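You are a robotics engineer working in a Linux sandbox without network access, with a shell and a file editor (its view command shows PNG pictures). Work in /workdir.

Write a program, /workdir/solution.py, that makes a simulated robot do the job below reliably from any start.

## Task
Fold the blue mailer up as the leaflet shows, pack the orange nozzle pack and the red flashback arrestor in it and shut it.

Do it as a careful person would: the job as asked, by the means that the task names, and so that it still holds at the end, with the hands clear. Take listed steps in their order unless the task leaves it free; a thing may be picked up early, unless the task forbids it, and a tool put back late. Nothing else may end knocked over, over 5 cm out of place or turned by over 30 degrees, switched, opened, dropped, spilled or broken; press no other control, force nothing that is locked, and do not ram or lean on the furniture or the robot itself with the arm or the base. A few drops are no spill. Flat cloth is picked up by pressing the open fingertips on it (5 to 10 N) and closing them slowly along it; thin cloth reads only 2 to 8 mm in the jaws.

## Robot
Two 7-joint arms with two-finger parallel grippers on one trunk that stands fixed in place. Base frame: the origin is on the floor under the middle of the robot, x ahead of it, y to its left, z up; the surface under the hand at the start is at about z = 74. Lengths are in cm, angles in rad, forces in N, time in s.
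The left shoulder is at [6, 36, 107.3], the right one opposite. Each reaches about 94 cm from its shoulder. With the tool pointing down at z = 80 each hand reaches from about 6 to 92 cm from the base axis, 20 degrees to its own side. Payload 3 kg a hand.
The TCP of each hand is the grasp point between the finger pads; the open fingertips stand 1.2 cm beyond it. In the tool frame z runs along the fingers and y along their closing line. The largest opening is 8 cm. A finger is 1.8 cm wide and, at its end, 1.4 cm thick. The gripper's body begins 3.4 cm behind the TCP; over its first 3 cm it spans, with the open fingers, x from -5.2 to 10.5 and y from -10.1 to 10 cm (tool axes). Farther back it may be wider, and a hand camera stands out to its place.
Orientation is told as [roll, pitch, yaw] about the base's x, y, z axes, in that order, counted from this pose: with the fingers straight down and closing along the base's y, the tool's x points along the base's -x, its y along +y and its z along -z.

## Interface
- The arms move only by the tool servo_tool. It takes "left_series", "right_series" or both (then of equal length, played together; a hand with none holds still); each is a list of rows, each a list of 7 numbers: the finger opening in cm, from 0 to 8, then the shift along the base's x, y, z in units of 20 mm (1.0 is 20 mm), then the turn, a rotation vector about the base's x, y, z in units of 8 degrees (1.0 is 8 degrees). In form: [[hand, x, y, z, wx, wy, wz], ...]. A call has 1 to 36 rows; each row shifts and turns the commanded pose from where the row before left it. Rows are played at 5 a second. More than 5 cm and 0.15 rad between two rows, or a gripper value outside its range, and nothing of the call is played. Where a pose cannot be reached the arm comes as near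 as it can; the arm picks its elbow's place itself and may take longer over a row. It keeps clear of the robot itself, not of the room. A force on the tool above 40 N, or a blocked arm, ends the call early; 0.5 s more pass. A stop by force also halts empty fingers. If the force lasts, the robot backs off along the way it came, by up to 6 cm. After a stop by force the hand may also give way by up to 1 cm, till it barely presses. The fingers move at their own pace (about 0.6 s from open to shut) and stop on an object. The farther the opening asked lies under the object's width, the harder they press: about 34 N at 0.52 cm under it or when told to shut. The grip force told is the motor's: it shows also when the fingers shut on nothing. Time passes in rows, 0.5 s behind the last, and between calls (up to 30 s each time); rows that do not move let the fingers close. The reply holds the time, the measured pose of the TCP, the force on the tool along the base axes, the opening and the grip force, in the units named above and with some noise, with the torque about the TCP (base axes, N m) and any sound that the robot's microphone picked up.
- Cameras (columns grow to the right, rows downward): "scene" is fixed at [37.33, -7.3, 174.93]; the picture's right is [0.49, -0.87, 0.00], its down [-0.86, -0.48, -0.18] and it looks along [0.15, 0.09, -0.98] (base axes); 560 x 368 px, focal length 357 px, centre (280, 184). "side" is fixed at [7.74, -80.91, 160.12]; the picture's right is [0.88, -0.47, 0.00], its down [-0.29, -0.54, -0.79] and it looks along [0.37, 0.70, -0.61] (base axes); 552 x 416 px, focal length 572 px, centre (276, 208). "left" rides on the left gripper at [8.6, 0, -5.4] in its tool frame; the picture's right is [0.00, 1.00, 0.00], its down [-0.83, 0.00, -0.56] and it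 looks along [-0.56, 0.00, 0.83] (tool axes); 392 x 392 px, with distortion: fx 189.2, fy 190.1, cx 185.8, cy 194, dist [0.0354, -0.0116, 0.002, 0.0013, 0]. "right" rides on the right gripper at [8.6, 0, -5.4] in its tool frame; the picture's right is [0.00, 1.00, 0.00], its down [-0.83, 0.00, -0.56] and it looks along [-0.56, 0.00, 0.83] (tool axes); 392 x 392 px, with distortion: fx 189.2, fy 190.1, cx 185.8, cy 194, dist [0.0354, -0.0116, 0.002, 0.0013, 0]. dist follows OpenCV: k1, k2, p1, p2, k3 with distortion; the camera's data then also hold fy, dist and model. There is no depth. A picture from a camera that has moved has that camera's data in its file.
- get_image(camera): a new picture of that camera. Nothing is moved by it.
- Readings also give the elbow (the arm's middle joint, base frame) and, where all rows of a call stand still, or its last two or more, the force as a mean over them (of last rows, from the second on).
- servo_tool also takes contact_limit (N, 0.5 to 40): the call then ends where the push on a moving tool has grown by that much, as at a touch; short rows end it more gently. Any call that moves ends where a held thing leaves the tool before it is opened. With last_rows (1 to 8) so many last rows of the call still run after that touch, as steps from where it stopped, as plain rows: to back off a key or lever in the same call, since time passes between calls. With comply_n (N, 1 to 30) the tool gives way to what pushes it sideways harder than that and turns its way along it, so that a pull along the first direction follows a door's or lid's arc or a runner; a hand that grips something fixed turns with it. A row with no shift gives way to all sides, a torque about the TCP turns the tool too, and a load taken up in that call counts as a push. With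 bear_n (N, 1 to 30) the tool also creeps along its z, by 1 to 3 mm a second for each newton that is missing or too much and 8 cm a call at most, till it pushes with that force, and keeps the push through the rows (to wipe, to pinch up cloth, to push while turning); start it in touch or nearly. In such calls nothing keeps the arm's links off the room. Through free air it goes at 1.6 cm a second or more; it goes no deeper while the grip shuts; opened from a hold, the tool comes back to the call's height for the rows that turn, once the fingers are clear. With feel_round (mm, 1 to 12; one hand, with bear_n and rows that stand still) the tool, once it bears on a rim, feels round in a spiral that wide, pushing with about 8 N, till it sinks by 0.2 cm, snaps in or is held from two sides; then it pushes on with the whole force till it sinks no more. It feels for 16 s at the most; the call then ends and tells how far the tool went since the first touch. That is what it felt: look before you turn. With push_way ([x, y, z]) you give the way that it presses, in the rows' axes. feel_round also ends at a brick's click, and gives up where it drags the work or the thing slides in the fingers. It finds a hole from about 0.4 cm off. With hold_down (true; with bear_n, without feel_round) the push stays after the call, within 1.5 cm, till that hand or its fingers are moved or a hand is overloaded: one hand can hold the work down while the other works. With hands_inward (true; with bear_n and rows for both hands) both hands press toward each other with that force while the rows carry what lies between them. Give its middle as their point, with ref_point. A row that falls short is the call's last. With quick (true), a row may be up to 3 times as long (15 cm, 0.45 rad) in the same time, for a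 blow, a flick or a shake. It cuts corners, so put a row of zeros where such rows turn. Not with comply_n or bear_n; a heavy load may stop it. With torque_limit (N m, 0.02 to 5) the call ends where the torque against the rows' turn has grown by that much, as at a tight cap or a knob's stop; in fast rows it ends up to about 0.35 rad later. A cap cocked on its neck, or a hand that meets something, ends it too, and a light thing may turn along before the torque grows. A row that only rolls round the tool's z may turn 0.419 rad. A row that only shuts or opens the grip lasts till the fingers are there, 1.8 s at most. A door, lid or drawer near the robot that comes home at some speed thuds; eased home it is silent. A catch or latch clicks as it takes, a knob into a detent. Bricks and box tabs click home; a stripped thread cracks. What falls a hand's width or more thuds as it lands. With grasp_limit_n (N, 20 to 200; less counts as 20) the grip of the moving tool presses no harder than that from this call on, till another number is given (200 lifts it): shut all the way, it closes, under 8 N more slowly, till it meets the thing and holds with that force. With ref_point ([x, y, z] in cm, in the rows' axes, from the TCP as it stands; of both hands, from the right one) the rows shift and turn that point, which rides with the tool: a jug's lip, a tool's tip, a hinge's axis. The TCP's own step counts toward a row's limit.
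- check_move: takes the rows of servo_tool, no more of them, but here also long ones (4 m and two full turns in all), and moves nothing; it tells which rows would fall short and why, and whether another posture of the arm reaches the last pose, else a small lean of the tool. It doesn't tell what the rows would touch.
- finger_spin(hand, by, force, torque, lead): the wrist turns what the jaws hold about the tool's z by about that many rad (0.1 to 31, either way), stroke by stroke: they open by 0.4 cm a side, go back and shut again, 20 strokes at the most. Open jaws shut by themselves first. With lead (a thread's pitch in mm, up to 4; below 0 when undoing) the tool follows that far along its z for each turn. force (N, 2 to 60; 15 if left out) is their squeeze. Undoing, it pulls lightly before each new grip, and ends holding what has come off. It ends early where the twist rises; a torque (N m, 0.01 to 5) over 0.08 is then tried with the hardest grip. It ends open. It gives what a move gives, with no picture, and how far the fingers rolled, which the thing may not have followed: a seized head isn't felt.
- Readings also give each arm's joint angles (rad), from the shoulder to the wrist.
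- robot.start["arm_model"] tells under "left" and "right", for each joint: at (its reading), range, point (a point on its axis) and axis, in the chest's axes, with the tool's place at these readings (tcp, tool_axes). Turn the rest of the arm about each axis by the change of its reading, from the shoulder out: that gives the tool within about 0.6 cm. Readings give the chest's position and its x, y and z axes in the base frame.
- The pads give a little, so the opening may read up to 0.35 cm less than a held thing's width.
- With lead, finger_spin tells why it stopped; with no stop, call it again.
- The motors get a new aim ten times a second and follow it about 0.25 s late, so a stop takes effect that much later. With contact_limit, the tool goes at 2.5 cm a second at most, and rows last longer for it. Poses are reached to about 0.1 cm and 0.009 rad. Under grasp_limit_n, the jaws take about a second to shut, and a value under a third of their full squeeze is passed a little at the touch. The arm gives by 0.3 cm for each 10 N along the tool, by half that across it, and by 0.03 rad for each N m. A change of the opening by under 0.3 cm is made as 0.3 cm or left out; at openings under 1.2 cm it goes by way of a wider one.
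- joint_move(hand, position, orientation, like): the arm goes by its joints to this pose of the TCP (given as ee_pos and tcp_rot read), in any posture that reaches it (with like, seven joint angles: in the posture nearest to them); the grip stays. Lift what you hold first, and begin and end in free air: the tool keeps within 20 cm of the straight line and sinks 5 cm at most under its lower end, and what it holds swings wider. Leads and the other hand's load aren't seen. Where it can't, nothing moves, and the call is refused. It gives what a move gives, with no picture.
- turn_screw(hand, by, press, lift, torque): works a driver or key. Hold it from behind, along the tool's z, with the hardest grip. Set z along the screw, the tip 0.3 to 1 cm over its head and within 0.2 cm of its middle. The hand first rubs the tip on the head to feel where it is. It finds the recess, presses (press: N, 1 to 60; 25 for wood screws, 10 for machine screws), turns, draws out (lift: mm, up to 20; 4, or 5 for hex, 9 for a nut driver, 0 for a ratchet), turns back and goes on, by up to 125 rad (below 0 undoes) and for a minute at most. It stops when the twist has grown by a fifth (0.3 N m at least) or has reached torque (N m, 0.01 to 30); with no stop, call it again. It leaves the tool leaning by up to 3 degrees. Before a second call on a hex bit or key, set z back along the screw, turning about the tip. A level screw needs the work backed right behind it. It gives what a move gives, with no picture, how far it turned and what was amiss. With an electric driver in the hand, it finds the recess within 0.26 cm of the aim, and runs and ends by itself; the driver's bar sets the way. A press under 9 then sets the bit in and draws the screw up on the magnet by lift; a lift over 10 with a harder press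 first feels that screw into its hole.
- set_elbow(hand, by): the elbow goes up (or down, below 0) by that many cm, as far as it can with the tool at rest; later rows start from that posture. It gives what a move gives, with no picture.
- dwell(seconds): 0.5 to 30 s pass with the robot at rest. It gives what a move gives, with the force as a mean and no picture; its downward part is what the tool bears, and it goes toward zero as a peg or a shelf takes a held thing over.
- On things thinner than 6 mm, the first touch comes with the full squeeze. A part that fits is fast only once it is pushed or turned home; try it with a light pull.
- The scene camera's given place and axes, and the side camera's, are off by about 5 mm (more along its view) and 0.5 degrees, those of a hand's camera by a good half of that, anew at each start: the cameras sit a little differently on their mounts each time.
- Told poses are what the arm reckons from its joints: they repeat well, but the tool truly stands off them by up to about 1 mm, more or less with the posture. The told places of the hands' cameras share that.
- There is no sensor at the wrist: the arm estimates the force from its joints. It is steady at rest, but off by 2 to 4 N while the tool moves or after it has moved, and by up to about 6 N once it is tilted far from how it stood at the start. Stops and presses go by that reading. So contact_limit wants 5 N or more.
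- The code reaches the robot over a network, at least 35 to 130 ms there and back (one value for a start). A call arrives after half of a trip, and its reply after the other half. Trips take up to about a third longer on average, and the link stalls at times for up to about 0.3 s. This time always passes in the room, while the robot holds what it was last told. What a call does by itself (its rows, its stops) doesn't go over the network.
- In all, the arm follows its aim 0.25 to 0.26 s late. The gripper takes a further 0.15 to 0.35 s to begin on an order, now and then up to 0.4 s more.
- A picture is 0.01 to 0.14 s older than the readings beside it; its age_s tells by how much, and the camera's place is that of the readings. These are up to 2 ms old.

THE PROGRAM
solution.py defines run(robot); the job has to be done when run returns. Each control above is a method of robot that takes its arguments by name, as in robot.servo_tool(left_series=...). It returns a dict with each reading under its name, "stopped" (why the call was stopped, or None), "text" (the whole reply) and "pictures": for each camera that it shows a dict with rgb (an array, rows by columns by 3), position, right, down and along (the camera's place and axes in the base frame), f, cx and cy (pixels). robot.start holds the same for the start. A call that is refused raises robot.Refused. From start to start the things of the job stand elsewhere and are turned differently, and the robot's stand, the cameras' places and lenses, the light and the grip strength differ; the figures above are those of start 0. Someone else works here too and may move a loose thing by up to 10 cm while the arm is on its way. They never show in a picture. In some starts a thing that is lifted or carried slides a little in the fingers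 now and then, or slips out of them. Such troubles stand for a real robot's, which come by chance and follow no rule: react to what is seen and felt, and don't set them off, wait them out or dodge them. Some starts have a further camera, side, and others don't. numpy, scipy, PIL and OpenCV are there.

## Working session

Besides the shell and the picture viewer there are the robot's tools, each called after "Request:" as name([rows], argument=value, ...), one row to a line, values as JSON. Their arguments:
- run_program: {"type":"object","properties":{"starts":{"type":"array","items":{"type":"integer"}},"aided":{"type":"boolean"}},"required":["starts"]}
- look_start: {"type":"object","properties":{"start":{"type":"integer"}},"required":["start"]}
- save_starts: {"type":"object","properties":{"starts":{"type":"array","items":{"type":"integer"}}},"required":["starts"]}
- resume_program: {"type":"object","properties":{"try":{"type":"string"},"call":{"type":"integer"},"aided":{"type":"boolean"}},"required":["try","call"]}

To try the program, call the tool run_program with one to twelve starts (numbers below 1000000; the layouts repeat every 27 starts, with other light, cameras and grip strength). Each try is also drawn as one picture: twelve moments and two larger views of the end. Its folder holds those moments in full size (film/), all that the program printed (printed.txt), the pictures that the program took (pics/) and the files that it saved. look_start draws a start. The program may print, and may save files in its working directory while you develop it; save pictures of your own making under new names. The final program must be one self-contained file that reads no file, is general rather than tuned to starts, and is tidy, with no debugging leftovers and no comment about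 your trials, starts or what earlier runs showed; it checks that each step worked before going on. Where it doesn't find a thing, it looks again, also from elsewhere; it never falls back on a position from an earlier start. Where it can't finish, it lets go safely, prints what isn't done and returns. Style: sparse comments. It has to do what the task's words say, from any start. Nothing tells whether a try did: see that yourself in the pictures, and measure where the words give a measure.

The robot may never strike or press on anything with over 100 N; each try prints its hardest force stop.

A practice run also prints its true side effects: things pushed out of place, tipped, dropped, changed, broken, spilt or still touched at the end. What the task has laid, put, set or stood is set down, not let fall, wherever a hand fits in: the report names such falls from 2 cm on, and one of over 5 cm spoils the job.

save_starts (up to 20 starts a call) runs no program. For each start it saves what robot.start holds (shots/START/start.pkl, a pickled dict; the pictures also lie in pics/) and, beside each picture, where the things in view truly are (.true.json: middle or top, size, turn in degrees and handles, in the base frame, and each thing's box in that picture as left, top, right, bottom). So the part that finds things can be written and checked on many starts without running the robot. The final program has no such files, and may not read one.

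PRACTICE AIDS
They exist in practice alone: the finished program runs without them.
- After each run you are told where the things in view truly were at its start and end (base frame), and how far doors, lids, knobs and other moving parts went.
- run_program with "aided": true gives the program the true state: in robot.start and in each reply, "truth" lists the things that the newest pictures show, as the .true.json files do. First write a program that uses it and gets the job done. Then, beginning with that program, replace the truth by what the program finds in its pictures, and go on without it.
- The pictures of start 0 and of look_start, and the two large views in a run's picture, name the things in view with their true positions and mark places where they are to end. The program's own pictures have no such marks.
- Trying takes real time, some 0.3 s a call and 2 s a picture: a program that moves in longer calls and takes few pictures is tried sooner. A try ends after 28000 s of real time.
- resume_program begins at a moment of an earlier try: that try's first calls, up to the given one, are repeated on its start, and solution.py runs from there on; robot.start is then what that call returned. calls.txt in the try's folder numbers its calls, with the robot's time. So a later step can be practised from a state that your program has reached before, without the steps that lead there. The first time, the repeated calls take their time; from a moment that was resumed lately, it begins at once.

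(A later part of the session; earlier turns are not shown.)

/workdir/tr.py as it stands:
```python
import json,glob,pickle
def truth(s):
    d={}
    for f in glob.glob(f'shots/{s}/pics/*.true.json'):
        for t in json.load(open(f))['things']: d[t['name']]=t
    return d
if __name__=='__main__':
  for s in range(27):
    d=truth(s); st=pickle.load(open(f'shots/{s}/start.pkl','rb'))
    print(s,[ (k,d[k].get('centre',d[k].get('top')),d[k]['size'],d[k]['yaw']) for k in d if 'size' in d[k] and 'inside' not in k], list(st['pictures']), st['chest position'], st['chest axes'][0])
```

View /workdir/viz/all0.png

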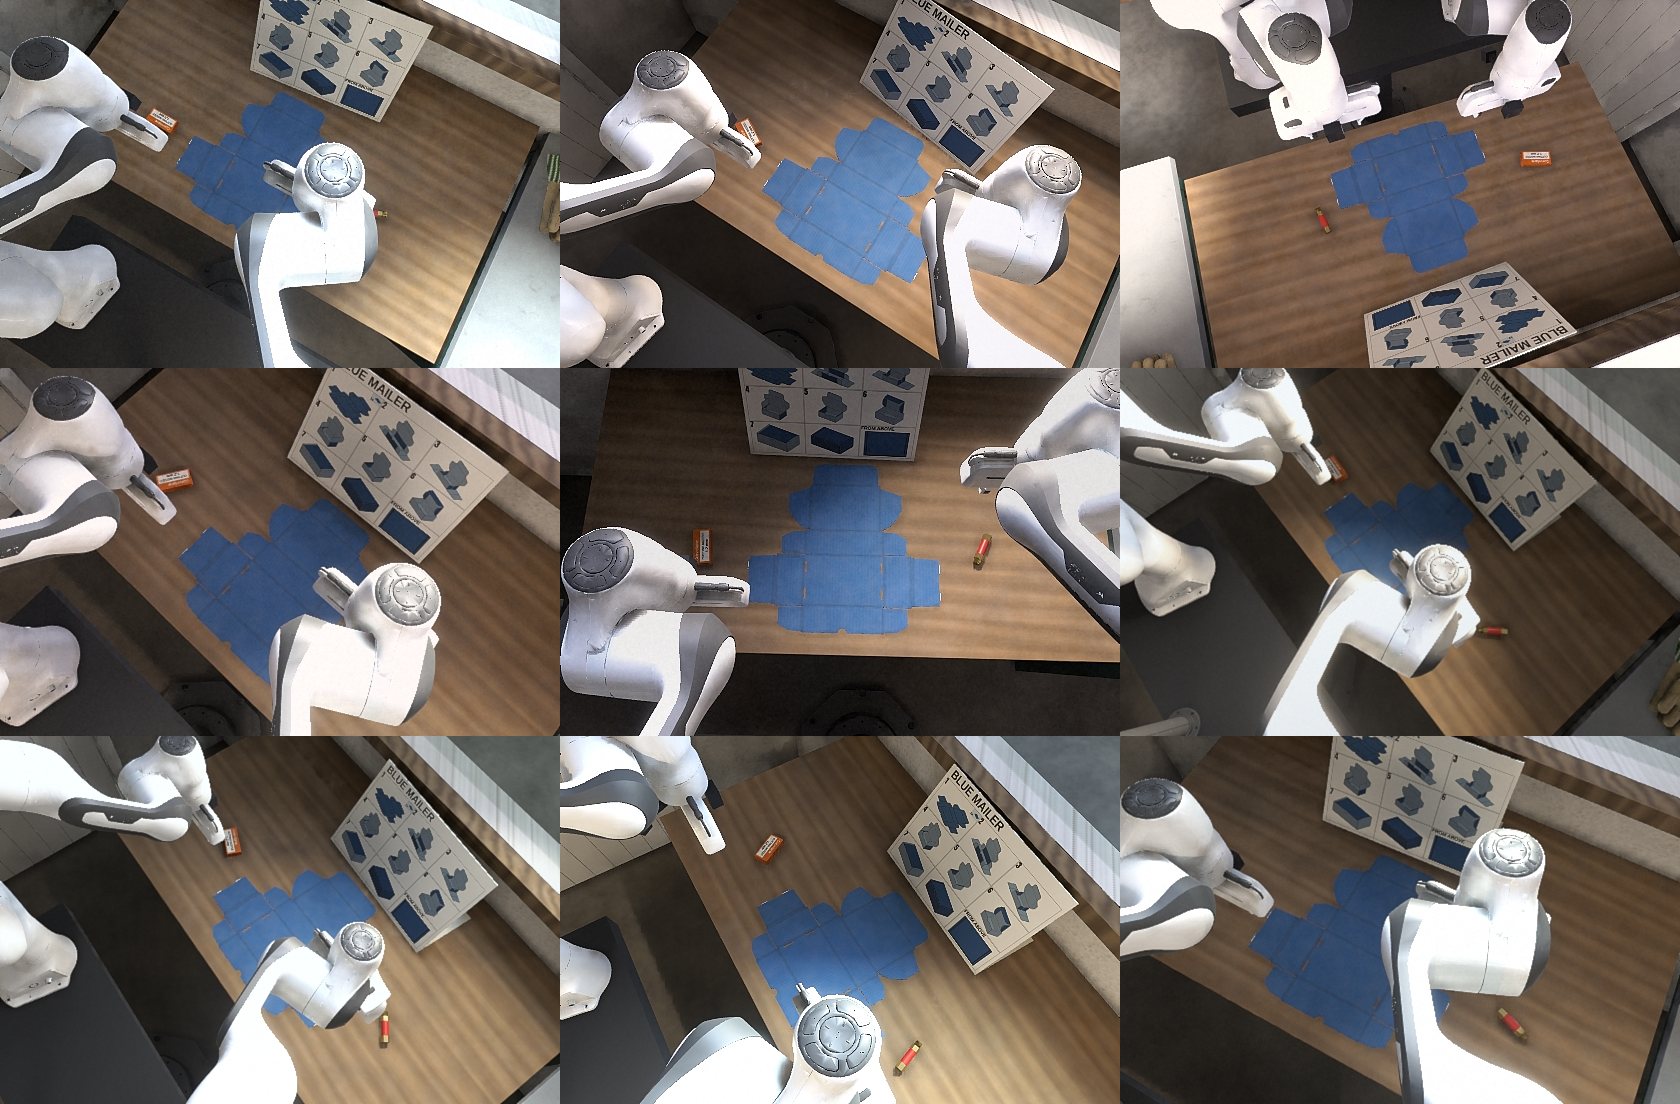

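```bash
cd /workdir; python3 -c "
from tr import *
import numpy as np
for s in range(27):
  d=truth(s)
  if 'blue mailer lid' in d and 'blue mailer tuck flap' in d and 'blue mailer left lid wing' in d:
    c=np.array(d['blue mailer']['centre'])
    for k,t in d.items():
      if 'pivot' in t: print(k, 'c',np.round(t['centre']-c,2),'piv',np.round(t['pivot']-c,2),'ax',t['axis'],'h',np.round(np.array(t.get('handles',[c]))-c,2),t['shut_open'],t['now'])
    print(s);break
for s in range(27):
  st=pickle.load(open(f'shots/{s}/start.pkl','rb'))
  print(s,st['left_ee_pos'],st['left_tcp_rot'],st['right_ee_pos'],st['right_tcp_rot'],[(k,p['rgb'].shape[:2],p['f']) for k,p in st['pictures'].items()], st['pictures']['scene']['position'],st['pictures']['side']['position'])
"
cat > solution.py <<'E'
import numpy as np, cv2
from scipy.spatial.transform import Rotation as Rot
R0=np.diag([-1.,1,-1])
def run(robot):
    s=robot.start
    print([k for k in s])
    for t in s['truth']: print(t)
    r=robot.joint_move(hand='right',position=[66,2,100],orientation=[0,-0.2,0])
    print(r['text'])
    r=robot.get_image(camera='right'); print(r['text'], list(r))
    r=robot.joint_move(hand='right',position=[73,2,93],orientation=[0,-0.4,0])
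    r=robot.get_image(camera='right')
    r=robot.joint_move(hand='right',position=[73,-8,93],orientation=[0,-0.4,0])
    r=robot.get_image(camera='right')
    r=robot.servo_tool(right_series=[[0,0,0,0,0,0,0]]*5)
    print(r['text'], list(r), list(r['pictures']))
    r=robot.get_image(camera='right')
    r=robot.get_image(camera='side')
E
```

```text
0 [43.16, 32.12, 104.45] [0.0, 0.0, 0.0] [47.83, -8.09, 106.17] [0.0, 0.0, 0.002] [('scene', (368, 560), 357.4), ('right', (392, 392), 189.2), ('left', (392, 392), 189.2), ('side', (416, 552), 571.5)] [ 37.33  -7.3  174.93] [  7.74 -80.91 160.12]
1 [47.0, 29.63, 101.37] [0.0, 0.0, 0.002] [61.17, -21.68, 102.76] [0.0, 0.002, 0.0] [('scene', (368, 560), 399.7), ('right', (392, 392), 189.2), ('left', (392, 392), 189.2), ('side', (416, 552), 494.8)] [ 33.65  -7.93 178.01] [ 59.78  84.51 134.87]
2 [52.36, 18.45, 101.71] [0.0, 0.0, 0.0] [48.18, -17.91, 106.89] [0.0, 0.0, -0.002] [('scene', (368, 560), 343.3), ('right', (392, 392), 189.2), ('left', (392, 392), 189.2), ('side', (416, 552), 511.7)] [ 80.65 -14.47 173.51] [ 34.51  77.07 132.65]
3 [44.92, 35.22, 102.21] [0.0, 0.0, 0.0] [53.98, -9.86, 101.43] [-0.003, -0.002, 0.002] [('scene', (368, 560), 436.6), ('right', (392, 392), 189.2), ('left', (392, 392), 189.2), ('side', (416, 552), 459.9)] [ 39.12  -5.9  175.05] [ 39.54 -57.42 140.97]
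4 [43.49, 32.5, 105.84] [0.0, 0.0, 0.0] [63.16, -20.2, 107.93] [0.0, 0.0, -0.002] [('scene', (368, 560), 425.8), ('right', (392, 392), 189.2), ('left', (392, 392), 189.2), ('side', (416, 552), 405.5)] [ 34.57   8.15 175.08] [ 43.99  73.37 146.91]
5 [49.36, 28.18, 98.25] [0.0, 0.0, 0.0] [48.98, -17.79, 103.65] [0.0, 0.0, 0.002] [('scene', (368, 560), 351.8), ('right', (392, 392), 189.2), ('left', (392, 392), 189.2), ('side', (416, 552), 433.2)] [ 38.64 -22.93 174.17] [ 98.52 -38.5  157.73]
6 [56.38, 33.49, 99.54] [0.0, -0.002, 0.0] [58.97, -19.04, 101.56] [0.0, 0.0, 0.002] [('scene', (368, 560), 500.6), ('right', (392, 392), 189.2), ('left', (392, 392), 189.2), ('side', (416, 552), 427.1)] [ 32.78 -32.44 205.07] [ 83.91  65.88 148.53]
7 [48.86, 34.6, 107.87] [0.0, 0.002, -0.002] [49.43, -15.17, 107.16] [0.0, 0.0, 0.002] [('scene', (368, 560), 392.8), ('right', (392, 392), 189.2), ('left', (392, 392), 189.2), ('side', (416, 552), 407.0)] [ 47.14 -18.6  170.97] [ 65.59  78.23 148.26]
8 [54.77, 28.42, 99.0] [0.0, 0.0, 0.002] [65.37, -13.64, 103.68] [0.0, 0.0, 0.002] [('scene', (368, 560), 462.5), ('right', (392, 392), 189.2), ('left', (392, 392), 189.2), ('side', (416, 552), 458.7)] [ 37.04 -14.19 174.56] [103.27 -33.49 158.92]
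9 [61.23, 33.05, 106.95] [0.0, 0.0, 0.002] [58.93, -29.61, 107.69] [0.0, 0.0, 0.002] [('scene', (368, 560), 288.2), ('right', (392, 392), 189.2), ('left', (392, 392), 189.2), ('side', (416, 552), 456.0)] [ 39.9   -3.14 176.63] [ 13.8   60.24 140.86]
10 [57.06, 22.72, 97.46] [0.0, 0.0, 0.0] [47.79, -21.83, 105.21] [-0.002, 0.0, 0.0] [('scene', (368, 560), 405.7), ('right', (392, 392), 189.2), ('left', (392, 392), 189.2), ('side', (416, 552), 425.5)] [ 45.3  -11.   180.99] [ 88.74 -63.16 150.9 ]
11 [53.69, 26.07, 106.84] [0.0, 0.002, 0.0] [67.23, -11.72, 101.2] [0.0, 0.0, 0.0] [('scene', (368, 560), 415.0), ('right', (392, 392), 189.2), ('left', (392, 392), 189.2), ('side', (416, 552), 571.5)] [ 28.46   4.4  171.27] [ 14.59  96.88 160.27]
12 [44.75, 29.66, 98.93] [0.002, 0.002, 0.0] [54.28, -15.77, 104.52] [0.0, 0.0, 0.0] [('scene', (368, 560), 436.8), ('right', (392, 392), 189.2), ('left', (392, 392), 189.2), ('side', (416, 552), 444.5)] [ 29.96   5.35 175.81] [ 49.76  83.26 133.89]
13 [45.82, 30.13, 105.53] [0.0, 0.0, 0.0] [54.75, -10.87, 105.91] [0.0, 0.0, 0.0] [('scene', (368, 560), 337.4), ('right', (392, 392), 189.2), ('left', (392, 392), 189.2), ('side', (416, 552), 455.4)] [ 43.3  -10.49 177.84] [ 93.55  51.85 160.98]
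14 [56.87, 32.9, 99.92] [0.0, 0.0, 0.0] [62.76, -23.32, 104.32] [0.0, 0.0, 0.0] [('scene', (368, 560), 416.8), ('right', (392, 392), 189.2), ('left', (392, 392), 189.2), ('side', (416, 552), 450.1)] [ 42.66   7.47 178.75] [ 92.21  75.14 144.35]
15 [45.7, 28.32, 99.89] [0.0, -0.002, 0.0] [53.18, -13.45, 100.22] [0.0, 0.0, 0.0] [('scene', (368, 560), 505.5), ('right', (392, 392), 189.2), ('left', (392, 392), 189.2), ('side', (416, 552), 551.2)] [2.790e+01 2.000e-02 2.115e+02] [ 22.79 -62.65 136.22]
16 [44.96, 31.33, 99.55] [0.002, 0.0, -0.002] [62.72, -16.4, 102.43] [0.0, 0.0, 0.0] [('scene', (368, 560), 394.3), ('right', (392, 392), 189.2), ('left', (392, 392), 189.2), ('side', (416, 552), 441.5)] [ 37.41 -20.19 169.29] [ 94.86  46.47 154.89]
17 [60.65, 20.29, 102.62] [0.0, 0.0, 0.002] [54.49, -24.61, 101.99] [0.0, 0.0, 0.0] [('scene', (368, 560), 505.5), ('right', (392, 392), 189.2), ('left', (392, 392), 189.2), ('side', (416, 552), 510.9)] [ 19.21 -26.12 206.8 ] [ 30.97 -67.8  143.29]
18 [54.31, 31.93, 106.8] [0.0, 0.0, 0.0] [65.31, -18.27, 98.57] [0.0, 0.0, -0.002] [('scene', (368, 560), 477.4), ('right', (392, 392), 189.2), ('left', (392, 392), 189.2), ('side', (416, 552), 571.5)] [ 40.54 -12.01 179.55] [ 41.01 103.66 162.33]
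19 [52.43, 16.63, 101.78] [0.0, 0.002, 0.0] [58.95, -20.84, 104.07] [0.0, 0.0, 0.0] [('scene', (368, 560), 397.2), ('right', (392, 392), 189.2), ('left', (392, 392), 189.2), ('side', (416, 552), 471.8)] [ 26.47  -2.22 174.49] [ 37.25  66.55 153.13]
20 [49.3, 33.03, 104.14] [0.002, 0.002, 0.002] [58.92, -15.56, 101.06] [0.0, 0.0, -0.001] [('scene', (368, 560), 401.2), ('right', (392, 392), 189.2), ('left', (392, 392), 189.2), ('side', (416, 552), 410.8)] [ 47.52  14.62 176.91] [ 46.62  79.73 144.17]
21 [61.86, 31.69, 102.79] [0.0, 0.0, 0.002] [63.78, -28.33, 103.25] [0.0, 0.0, 0.0] [('scene', (368, 560), 420.6), ('right', (392, 392), 189.2), ('left', (392, 392), 189.2), ('side', (416, 552), 528.7)] [ 31.18   4.54 174.27] [  6.86  58.68 134.41]
22 [50.28, 17.88, 104.87] [0.0, 0.0, 0.0] [60.74, -29.78, 103.61] [0.0, 0.002, 0.0] [('scene', (368, 560), 313.5), ('right', (392, 392), 189.2), ('left', (392, 392), 189.2), ('side', (416, 552), 480.7)] [ 48.68  -0.53 179.19] [ 47.47  61.8  155.25]
23 [51.79, 17.08, 98.67] [0.002, 0.002, 0.002] [56.22, -26.42, 105.47] [-0.001, 0.002, 0.001] [('scene', (368, 560), 376.5), ('right', (392, 392), 189.2), ('left', (392, 392), 189.2), ('side', (416, 552), 493.1)] [ 45.03 -13.14 176.95] [ 37.08  72.48 134.51]
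24 [58.02, 38.18, 99.52] [0.0, 0.0, 0.0] [61.94, -13.3, 101.54] [0.0, 0.0, 0.0] [('scene', (368, 560), 355.8), ('right', (392, 392), 189.2), ('left', (392, 392), 189.2), ('side', (416, 552), 571.5)] [ 66.79   8.9  173.86] [-3.0000e-02  1.1386e+02  1.9685e+02]
25 [42.51, 30.74, 104.53] [0.002, 0.0, -0.002] [60.44, -17.76, 100.23] [0.0, 0.0, 0.002] [('scene', (368, 560), 462.9), ('right', (392, 392), 189.2), ('left', (392, 392), 189.2), ('side', (416, 552), 426.7)] [ 31.03 -14.2  172.09] [ 86.45  70.58 147.99]
26 [52.6, 25.67, 100.49] [0.0, 0.0, 0.0] [53.52, -20.83, 107.96] [0.0, -0.001, 0.002] [('scene', (368, 560), 388.4), ('right', (392, 392), 189.2), ('left', (392, 392), 189.2), ('side', (416, 552), 571.5)] [ 44.91   9.19 176.42] [ 18.28 -89.38 162.61]
```

Request:
run_program(starts=[0], aided=true)

```text
start 0: the program ran to its end; ended at 7 s after 9 calls; force stops 0; side effects: none; picture: runs/003_start0/film.png
truly, at the start (base frame, cm): blue mailer middle [47.5, 8.0, 74.1], turned -90.0 degrees; orange nozzle pack middle [52.2, 41.3, 74.9], turned 89.0 degrees; blue mailer inside top [47.9, 8.0, 74.3], turned -90.0 degrees; red flashback arrestor middle [57.6, -24.7, 75.0], turned -64.0 degrees; blue mailer left inner wall middle [47.5, 27.9, 74.1], turned to 0.0 degrees (shut 90.0, open 0.0); blue mailer left wall top middle [47.5, 24.5, 74.1], turned to 0.0 degrees (shut 90.0, open 0.0); blue mailer right wall top middle [47.5, -8.5, 74.1], turned to 0.0 degrees (shut 90.0, open 0.0); blue mailer right outer wall middle [47.5, -5.0, 74.1], turned to 0.0 degrees (shut 90.0, open 0.0); blue mailer right inner wall middle [47.5, -11.9, 74.1], turned to 0.0 degrees (shut 90.0, open 0.0); blue mailer left outer wall middle [47.5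, 21.0, 74.1], turned to 0.0 degrees (shut 90.0, open 0.0); blue mailer left front ear middle [38.3, 20.3, 74.1], turned to -0.0 degrees (shut 90.0, open 0.0); blue mailer right back ear middle [56.7, -4.2, 74.1], turned to 0.0 degrees (shut 90.0, open 0.0); blue mailer right front ear middle [38.3, -4.2, 74.1], turned to -0.0 degrees (shut 90.0, open 0.0); blue mailer left back ear middle [56.7, 20.3, 74.1], turned to 0.0 degrees (shut 90.0, open 0.0); blue mailer back wall middle [56.8, 8.0, 74.1], turned to -0.0 degrees (shut 90.0, open 0.0); blue mailer front wall middle [38.2, 8.0, 74.1], turned to 0.0 degrees (shut 90.0, open 0.0)
truly, at the end (base frame, cm): blue mailer middle [47.5, 8.0, 74.1], turned -90.0 degrees; orange nozzle pack middle [52.2, 41.3, 74.9], turned 89.0 degrees; blue mailer inside top [47.9, 8.0, 74.3], turned -90.0 degrees; red flashback arrestor middle [57.6, -24.7, 75.0], turned -64.0 degrees; blue mailer right lid wing middle [66.0, -3.0, 74.1], turned to 0.0 degrees (shut 90.0, open 0.0); blue mailer tuck flap middle [74.7, 8.0, 74.1], turned to -0.0 degrees (shut 90.0, open 0.0); leaflet middle [90.5, 7.0, 87.3], turned -85.0 degrees; blue mailer right back ear middle [56.7, -4.2, 74.1], turned to 0.0 degrees (shut 90.0, open 0.0); blue mailer lid middle [65.9, 8.0, 74.1], turned to -0.0 degrees (shut 90.0, open 0.0); blue mailer back wall middle [56.8, 8.0, 74.1], turned to -0.0 degrees (shut 90.0, open 0.0); blue mailer left inner wall middle [47.5, 27.9, 74.1], turned to 0.0 degrees (shut 90.0, open 0.0); blue mailer left wall top middle [47.5, 24.5, 74.1], turned to 0.0 degrees (shut 90.0, open 0.0); blue mailer right wall top middle [47.5, -8.5, 74.1], turned to 0.0 degrees (shut 90.0, open 0.0); blue mailer right outer wall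 middle [47.5, -5.0, 74.1], turned to 0.0 degrees (shut 90.0, open 0.0); blue mailer right inner wall middle [47.5, -11.9, 74.1], turned to 0.0 degrees (shut 90.0, open 0.0); blue mailer left outer wall middle [47.5, 21.0, 74.1], turned to 0.0 degrees (shut 90.0, open 0.0)
truly, parts that move: blue mailer left inner wall turns from 90 (shut) to 0 (open) degrees: 0 at the start, 0 to 0 on the way, 0 at the end; blue mailer left wall top turns from 90 (shut) to 0 (open) degrees: 0 at the start, 0 to 0 on the way, 0 at the end; blue mailer right wall top turns from 90 (shut) to 0 (open) degrees: 0 at the start, 0 to 0 on the way, 0 at the end; blue mailer right outer wall turns from 90 (shut) to 0 (open) degrees: 0 at the start, 0 to 0 on the way, 0 at the end; blue mailer right inner wall turns from 90 (shut) to 0 (open) degrees: 0 at the start, 0 to 0 on the way, 0 at the end; blue mailer left outer wall turns from 90 (shut) to 0 (open) degrees: 0 at the start, 0 to 0 on the way, 0 at the end; blue mailer left front ear turns from 90 (shut) to 0 (open) degrees: -0 at the start, -0 to -0 on the way, -0 at the end; blue mailer right back ear turns from 90 (shut) to 0 (open) degrees: 0 at the start, 0 to 0 on the way, 0 at the end
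 0.0, 0.0], 'pivot': [56.9, 17.5, 74.1], 'now': 0.0, 'shut_open': [90.0, 0.0]}
{'name': 'blue mailer back wall', 'centre': [56.8, 8.0, 74.1], 'moves': 'turns', 'axis': [0.0, -1.0, 0.0], 'pivot': [53.6, 8.0, 74.1], 'now': -0.0, 'shut_open': [90.0, 0.0]}
{'name': 'blue mailer front wall', 'centre': [38.2, 8.0, 74.1], 'moves': 'turns', 'axis': [0.0, 1.0, 0.0], 'pivot': [41.3, 8.0, 74.1], 'now': 0.0, 'shut_open': [90.0, 0.0]}
clock: 1.9
left_ee_pos: [43.16, 32.13, 104.46]
left_tcp_rot: [0.0, 0.0, 0.0]
left_wrist_force: [-1.7, -0.2, -0.4]
left_ft_torque: [-0.01, -0.2, 0.01]
left_grip_width: 8.01
left_grip_force: 0.1
left_joint angles: [0.061, -0.511, 0.042, 2.649, 0.024, 1.002, 0.084]
left_elbow: [-2.32, 36.21, 138.9]
right_ee_pos: [65.98, 2.03, 99.98]
right_tcp_rot: [0.0, -0.195, -0.002]
right_wrist_force: [-1.0, 0.5, -1.0]
right_ft_torque: [-0.02, -0.05, 0.17]
right_grip_width: 8.01
right_grip_force: 0.1
right_joint angles: [0.656, 0.478, -0.084, 1.635, -0.093, 0.869, 0.641]
right_elbow: [23.7, -23.21, 131.61]
chest position: [-0.0, -0.01, 107.3]
chest axes: [[1.0, 0.0001, 0.0], [-0.0001, 1.0, 0.0001], [0.0, -0.0001, 1.0]]
taken ['stopped', 'text', 'taken', 'truth', 'pictures']
clock: 7.1
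left_ee_pos: [43.17, 32.1, 104.45]
left_tcp_rot: [0.0, 0.0, 0.0]
left_wrist_force: [-0.7, 0.1, -0.6]
left_mean force: [-0.57, 0.02, -0.54]
left_ft_torque: [-0.01, -0.12, 0.02]
left_grip_width: 8.01
left_grip_force: 0.0
left_joint angles: [0.061, -0.51, 0.042, 2.649, 0.024, 1.002, 0.086]
left_elbow: [-2.21, 36.21, 138.9]
right_ee_pos: [72.97, -7.99, 92.95]
right_tcp_rot: [0.002, -0.403, 0.0]
right_wrist_force: [-1.0, -0.5, -1.6]
right_mean force: [-0.89, -0.53, -1.64]
right_ft_torque: [0.11, 0.08, 0.15]
right_grip_width: 0.0
right_grip_force: 26.0
right_joint angles: [0.539, 0.559, -0.147, 1.784, -0.195, 0.442, 0.588]
right_elbow: [26.91, -24.91, 129.81]
right joints allow a turn about the tool's z of: [2.094, -4.712]
chest position: [-0.0, -0.01, 107.3]
chest axes: [[1.0, 0.0, 0.0], [0.0, 1.0, 0.0], [0.0, 0.0, 1.0]] ['stopped', 'text', 'clock', 'left_ee_pos', 'left_tcp_rot', 'left_wrist_force', 'left_mean force', 'left_ft_torque', 'left_grip_width', 'left_grip_force', 'left_joint angles', 'left_elbow', 'right_ee_pos', 'right_tcp_rot', 'right_wrist_force', 'right_mean force', 'right_ft_torque', 'right_grip_width', 'right_grip_force', 'right_joint angles', 'right_elbow', "right joints allow a turn about the tool's z of", 'chest position', 'chest axes', 'truth', 'pictures'] []
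```

```bash
cd /workdir; ls -R runs/003_start0; cat runs/003_start0/calls.txt; python3 -c "
import cv2,glob
fs=sorted(glob.glob('runs/003_start0/pics/*right.png'));print(fs)
import numpy as np
ims=[cv2.rotate(cv2.imread(f),cv2.ROTATE_180) for f in fs[-4:]]
cv2.imwrite('viz/a.png',cv2.resize(np.vstack([np.hstack(ims[:2]),np.hstack(ims[2:])]),None,fx=2,fy=2,interpolation=cv2.INTER_CUBIC))
"
```

```text
runs/003_start0:
calls.txt
film
film.png
pics
printed.txt
solution.py

runs/003_start0/film:
00_0s.png
01_0s.png
02_0s.png
03_7s.png
04_7s.png
05_7s.png
06_7s.png
07_7s.png
08_7s.png
09_7s.png
10_7s.png
11_7s.png

runs/003_start0/pics:
000_left.json
000_left.png
000_right.json
000_right.png
000_scene.json
000_scene.png
000_side.json
000_side.png
002_right.json
002_right.png
004_right.json
004_right.png
006_right.json
006_right.png
009_right.json
009_right.png
010_side.json
010_side.png
1 1.9 s joint_move
2 2.0 s get_image
3 3.3 s joint_move
4 3.4 s get_image
5 4.6 s joint_move
6 4.7 s get_image
7 7.1 s servo_tool
8 7.2 s get_image
9 7.3 s get_image
['runs/003_start0/pics/000_right.png', 'runs/003_start0/pics/002_right.png', 'runs/003_start0/pics/004_right.png', 'runs/003_start0/pics/006_right.png', 'runs/003_start0/pics/009_right.png']
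```

View /workdir/viz/a.png

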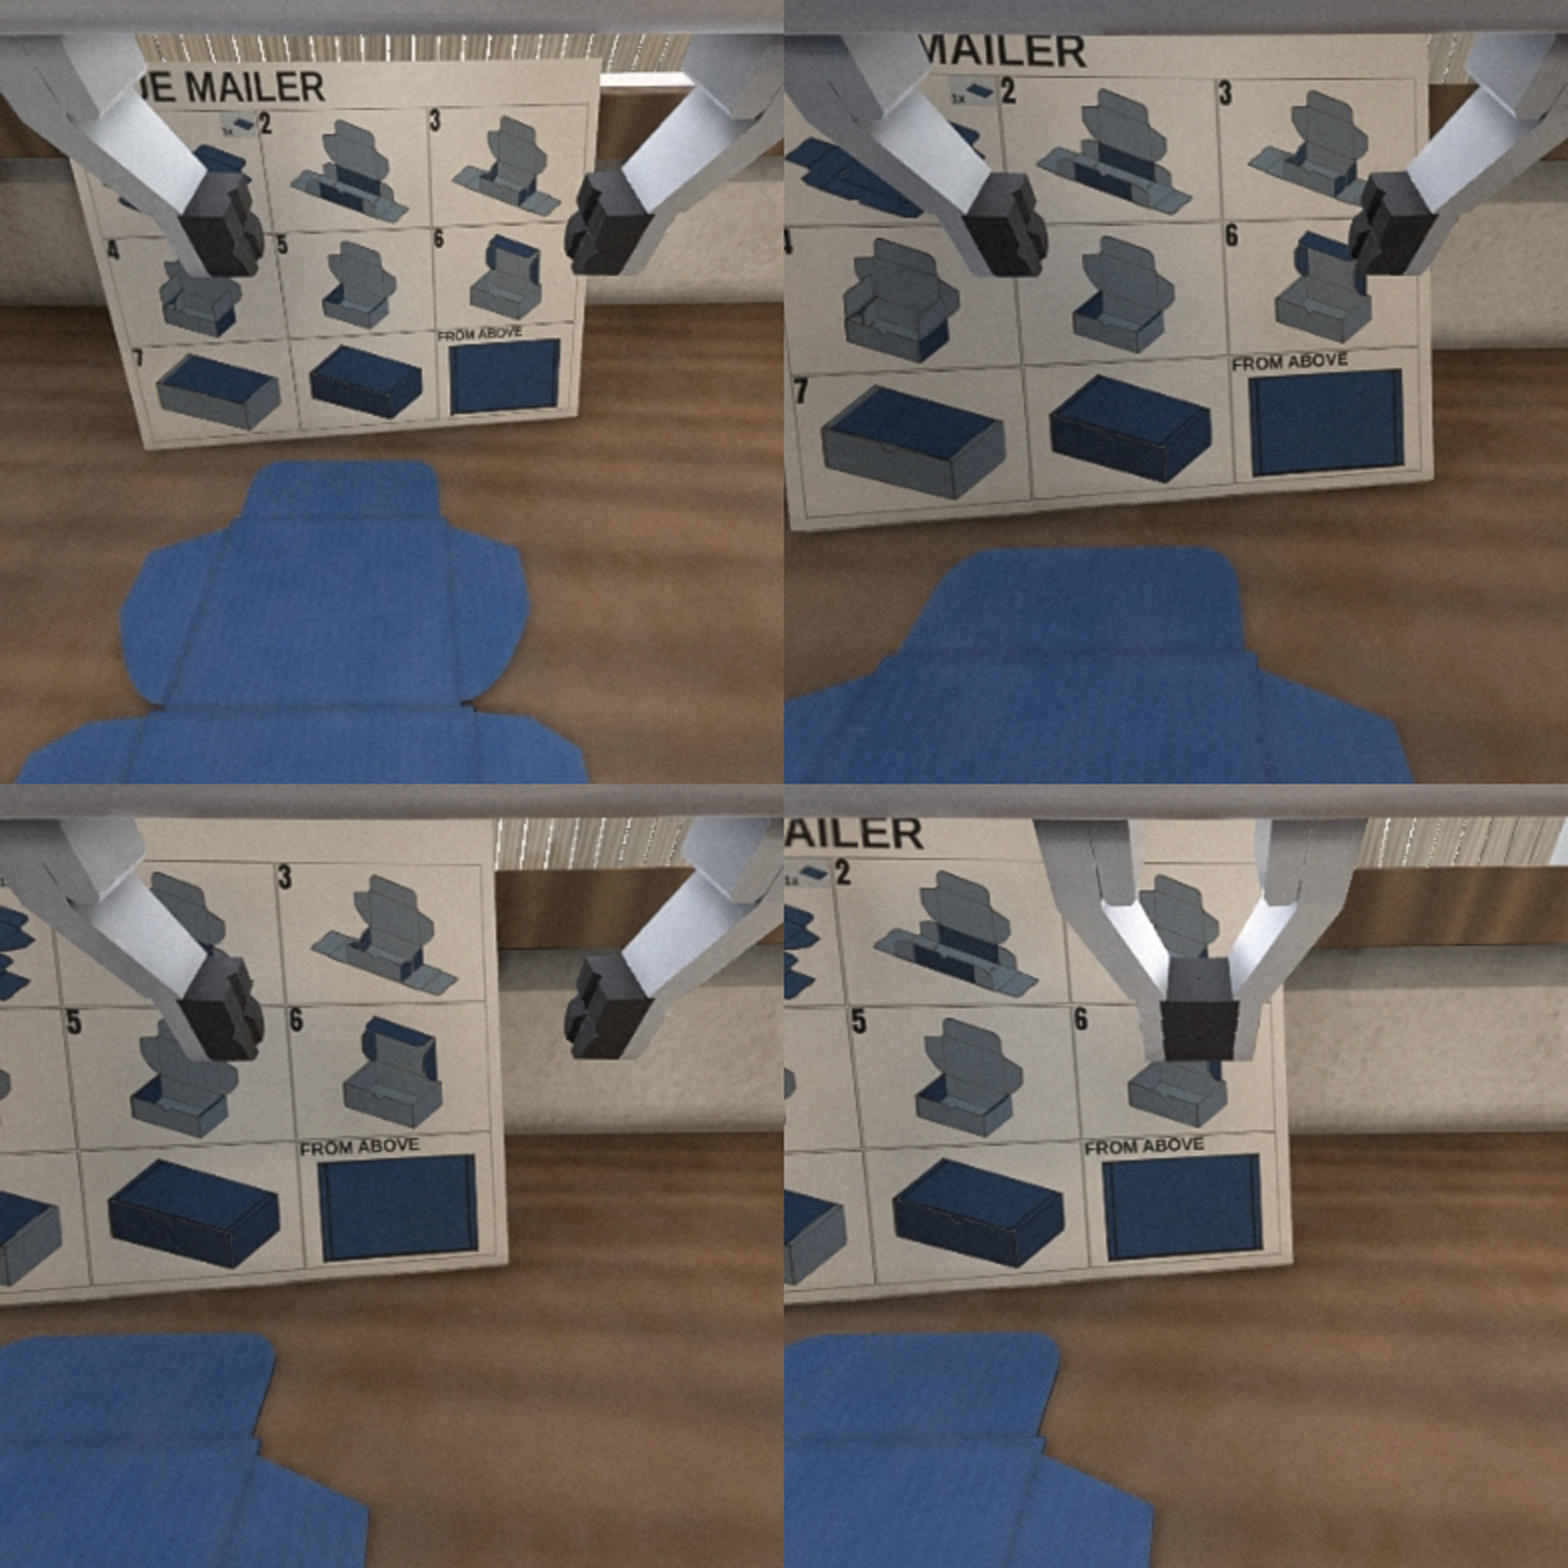

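View /workdir/runs/003_start0/film.png

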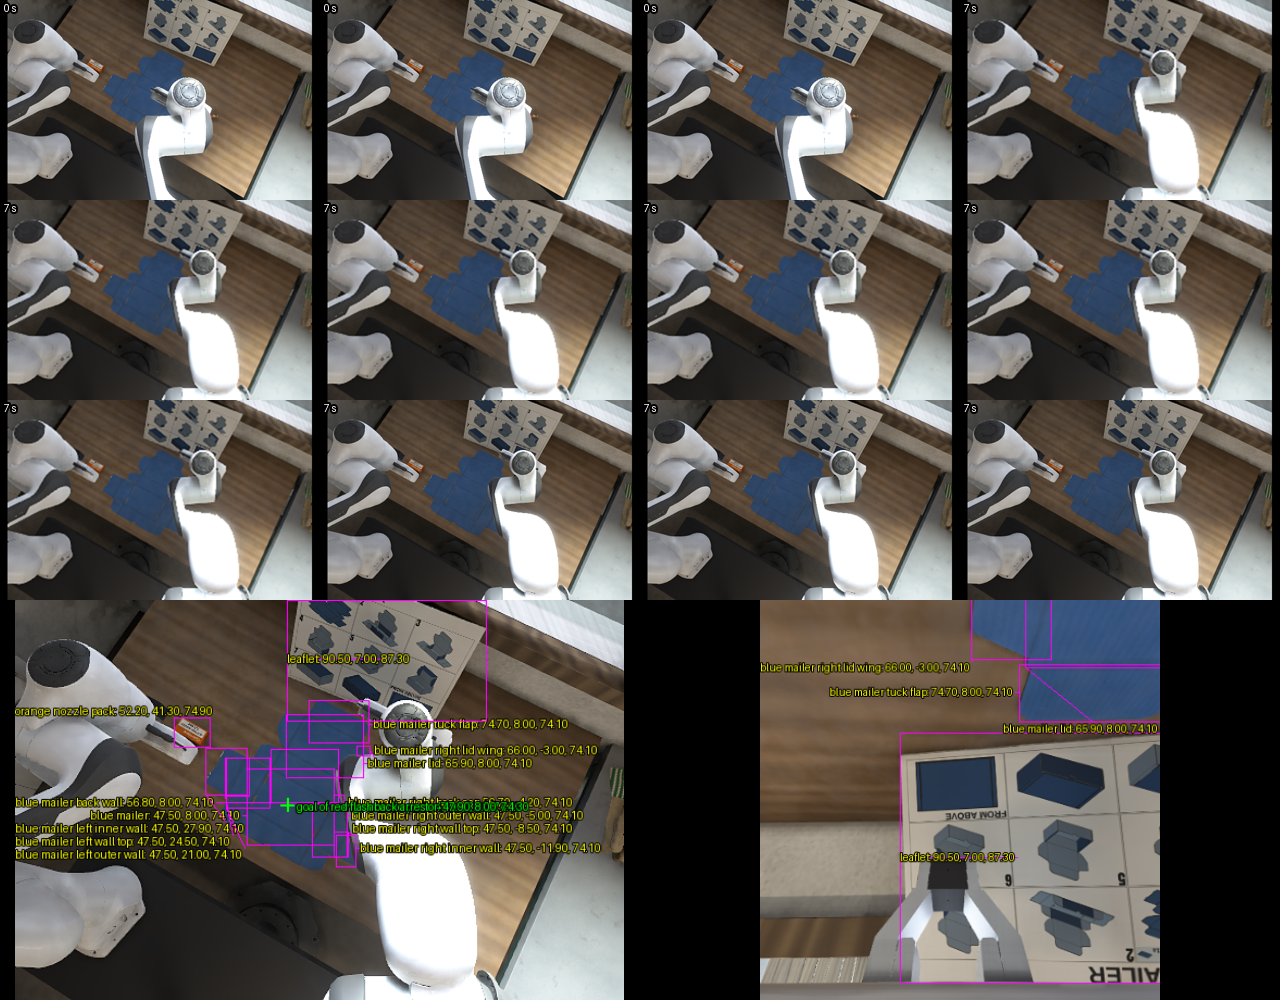

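```bash
cd /workdir; mkdir -p dev; cat > dev/lib.py <<'E'
import numpy as np, cv2, time
from scipy.spatial.transform import Rotation as Rot
np.set_printoptions(precision=2, suppress=True, linewidth=200)
R0=np.diag([-1.,1,-1])
D=np.pi/180
def rx(a): return Rot.from_rotvec([a*D,0,0]).as_matrix()
def ry(a): return Rot.from_rotvec([0,a*D,0]).as_matrix()
def rz(a): return Rot.from_rotvec([0,0,a*D]).as_matrix()
def A(*a): return np.array(a,float)
SH={'blue mailer front wall':'F','blue mailer back wall':'B','blue mailer lid':'Lid','blue mailer tuck flap':'T'}
for s,c in (('left','l'),('right','r')):
    SH.update({f'blue mailer {s} front ear':c+'Fe',f'blue mailer {s} back ear':c+'Be',f'blue mailer {s} outer wall':c+'O',f'blue mailer {s} wall top':c+'T',f'blue mailer {s} inner wall':c+'I',f'blue mailer {s} lid wing':c+'W'})
class Bot:
    def __init__(s,robot):
        s.r=robot; s.last=robot.start; s.cmd={}; s.g={}; s.n=0
        s.tr={}
        s.upd(robot.start)
        for h in ('left','right'):
            if h+'_ee_pos' in s.last: s.sync(h); s.g[h]=min(8,max(0,s.last[h+'_grip_width']))
    def upd(s,r):
        if 'left_ee_pos' in r: s.last=r
        s.cur={t['name']:t for t in r.get('truth',[])}
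        s.tr.update(s.cur)
    def pose(s,h):
        return np.array(s.last[h+'_ee_pos']), Rot.from_euler('xyz',s.last[h+'_tcp_rot']).as_matrix()@R0
    def F(s,h): return np.array(s.last.get(h+'_mean force',s.last[h+'_wrist_force']))
    def sync(s,h): s.cmd[h]=s.pose(h)
    def call(s,name,**k):
        r=getattr(s.r,name)(**k); s.n+=1; s.upd(r); return r
    def pic(s,*cams):
        out={}; cur={}
        for c in cams:
            out[c]=s.call('get_image',camera=c)['pictures'][c]; cur.update(s.cur)
        s.cur=cur
        return out
    def jm(s,h,p,R,like=None):
        k={} if like is None else {'like':list(like)}
        s.call('joint_move',hand=h,position=[float(x) for x in p],orientation=[float(x) for x in Rot.from_matrix(R@R0).as_euler('xyz')],**k)
        s.cmd[h]=(np.array(p,float),R)
    def go(s,left=None,right=None,v=2.0,w=6.0,hold=0,**kw):
        """left/right: lists of (p,R,g) waypoints, played together."""
        paths={h:(P if isinstance(P,list) else [P]) for h,P in (('left',left),('right',right)) if P is not None}
        n=max(len(P) for P in paths.values())
        rows={h:[] for h in paths}; poses={h:[] for h in paths}
        cur={h:(s.cmd[h][0],s.cmd[h][1],s.g[h]) for h in paths}
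        for i in range(n):
            tg={}; m=1
            for h,P in paths.items():
                q=tuple(P[min(i,len(P)-1)])+(None,None)
                p=cur[h][0] if q[0] is None else np.array(q[0],float); R=cur[h][1] if q[1] is None else q[1]; g=cur[h][2] if q[2] is None else q[2]
                rv=Rot.from_matrix(R@cur[h][1].T).as_rotvec(); tg[h]=(p,R,g,rv)
                m=max(m,int(np.ceil(np.linalg.norm(p-cur[h][0])/v-1e-6)),int(np.ceil(np.linalg.norm(rv)/D/w-1e-6)))
            for h in paths:
                p,R,g,rv=tg[h]; p0,Rr,g0=cur[h]
                for j in range(m):
                    rows[h].append([float(g)]+[float(x) for x in (p-p0)/m/2]+[float(x) for x in rv/m/D/8])
                    poses[h].append((p0+(p-p0)*(j+1)/m,Rot.from_rotvec(rv*(j+1)/m).as_matrix()@Rr,g))
                cur[h]=(p,R,g)
        for h in paths:
            for j in range(hold): rows[h].append([float(cur[h][2])]+[0.]*6); poses[h].append(cur[h])
        N=len(next(iter(rows.values())))
        for a in range(0,N,36):
            r=s.call('servo_tool',**{h+'_series':rows[h][a:a+36] for h in paths},**kw)
            for h in paths:
                q=poses[h][min(a+36,N)-1]; s.cmd[h]=q[:2]; s.g[h]=q[2]
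            if r['stopped'] or 'bear_n' in kw:
                for h in paths: s.sync(h)
            if r['stopped']:
                print('  STOP',r['stopped']); return r['stopped']
            ex=[l for l in r['text'].split('\n') if not l.startswith(('left_','right_','clock','chest','left joints','right joints'))]
            if ex: print('  NOTE',ex)
    def st(s,tag='',hands=('left','right')):
        o=f"[{s.n}] {tag} t={s.last['clock']}"
        for h in hands:
            o+=f" | {h[0]} p{s.pose(h)[0]-s.O} e{s.pose(h)[0]-s.cmd[h][0]} F{s.F(h)} g{s.last[h+'_grip_width']}"
        print(o)
    def ang(s,tag=''):
        m=s.cur.get('blue mailer')
        print('   ',tag,' '.join(f"{SH[k]}={s.cur[k]['now']:.0f}" for k in SH if k in s.cur), (m['centre'],m['yaw'],m['tilt']) if m else '')
E
cat > dev/mk.sh <<'E'
#!/bin/sh
cat /workdir/dev/lib.py "$@" > /workdir/solution.py
E
chmod +x dev/mk.sh
cat > dev/e1.py <<'E'
def run(robot):
    b=Bot(robot); c=b.tr['blue mailer']['centre']; O=b.O=A(c[0],c[1],74.0)
    Rl=rx(-35)@rz(-90)@R0
    Rr=rz(0)@R0
    b.go(left=(O+A(2,7,20),Rl,0),right=(O+A(-14,-8,20),Rr,0),v=3)
    b.st('above')
    b.go(left=(O+A(2,7,3.5),),right=(O+A(-14,-6,3),),hold=2); b.st('low')
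    b.go(right=(O+A(-14,-6,0.5),),v=0.15,contact_limit=5); b.st('r touch')
    b.go(right=(None,),hold=3); b.st('r rest')
    b.go(left=(O+A(2,7,0.5),),v=0.15,contact_limit=5); b.st('l touch')
    b.go(left=(None,),hold=3,bear_n=15,hold_down=True); b.st('l hold'); 
    b.pic('scene','side','right'); b.ang()
    for z in (1.2,1.25,1.3):
        b.go(right=(O+A(-14,-6,z),),v=0.15,hold=3); b.st('z')
    b.go(right=(O+A(-14,-6,1.24),),v=0.15,hold=1)
    for x in (-13.4,-13.3,-13.2,-13.1,-13.0):
        b.go(right=(O+A(x,-6,1.24),),v=0.15,hold=3); b.st('x')
    r=6.3-0.35
    for a in (5,10,20,30,45,60,75,90):
        b.go(right=(O+A(-6.15-r*np.cos(a*D)-0.9,-6,1.24+r*np.sin(a*D)),),v=0.3,hold=3); b.st(f'arc {a}'); b.ang()
        if a in (20,60): b.pic('side','right')
    b.go(right=(O+A(-14,-6,7),),v=1,hold=3); b.ang('released')
    b.call('dwell',seconds=10); b.ang('10 s')
    b.pic('scene','side','right'); b.ang()
E
dev/mk.sh dev/e1.py
```

```text
(no output)
```

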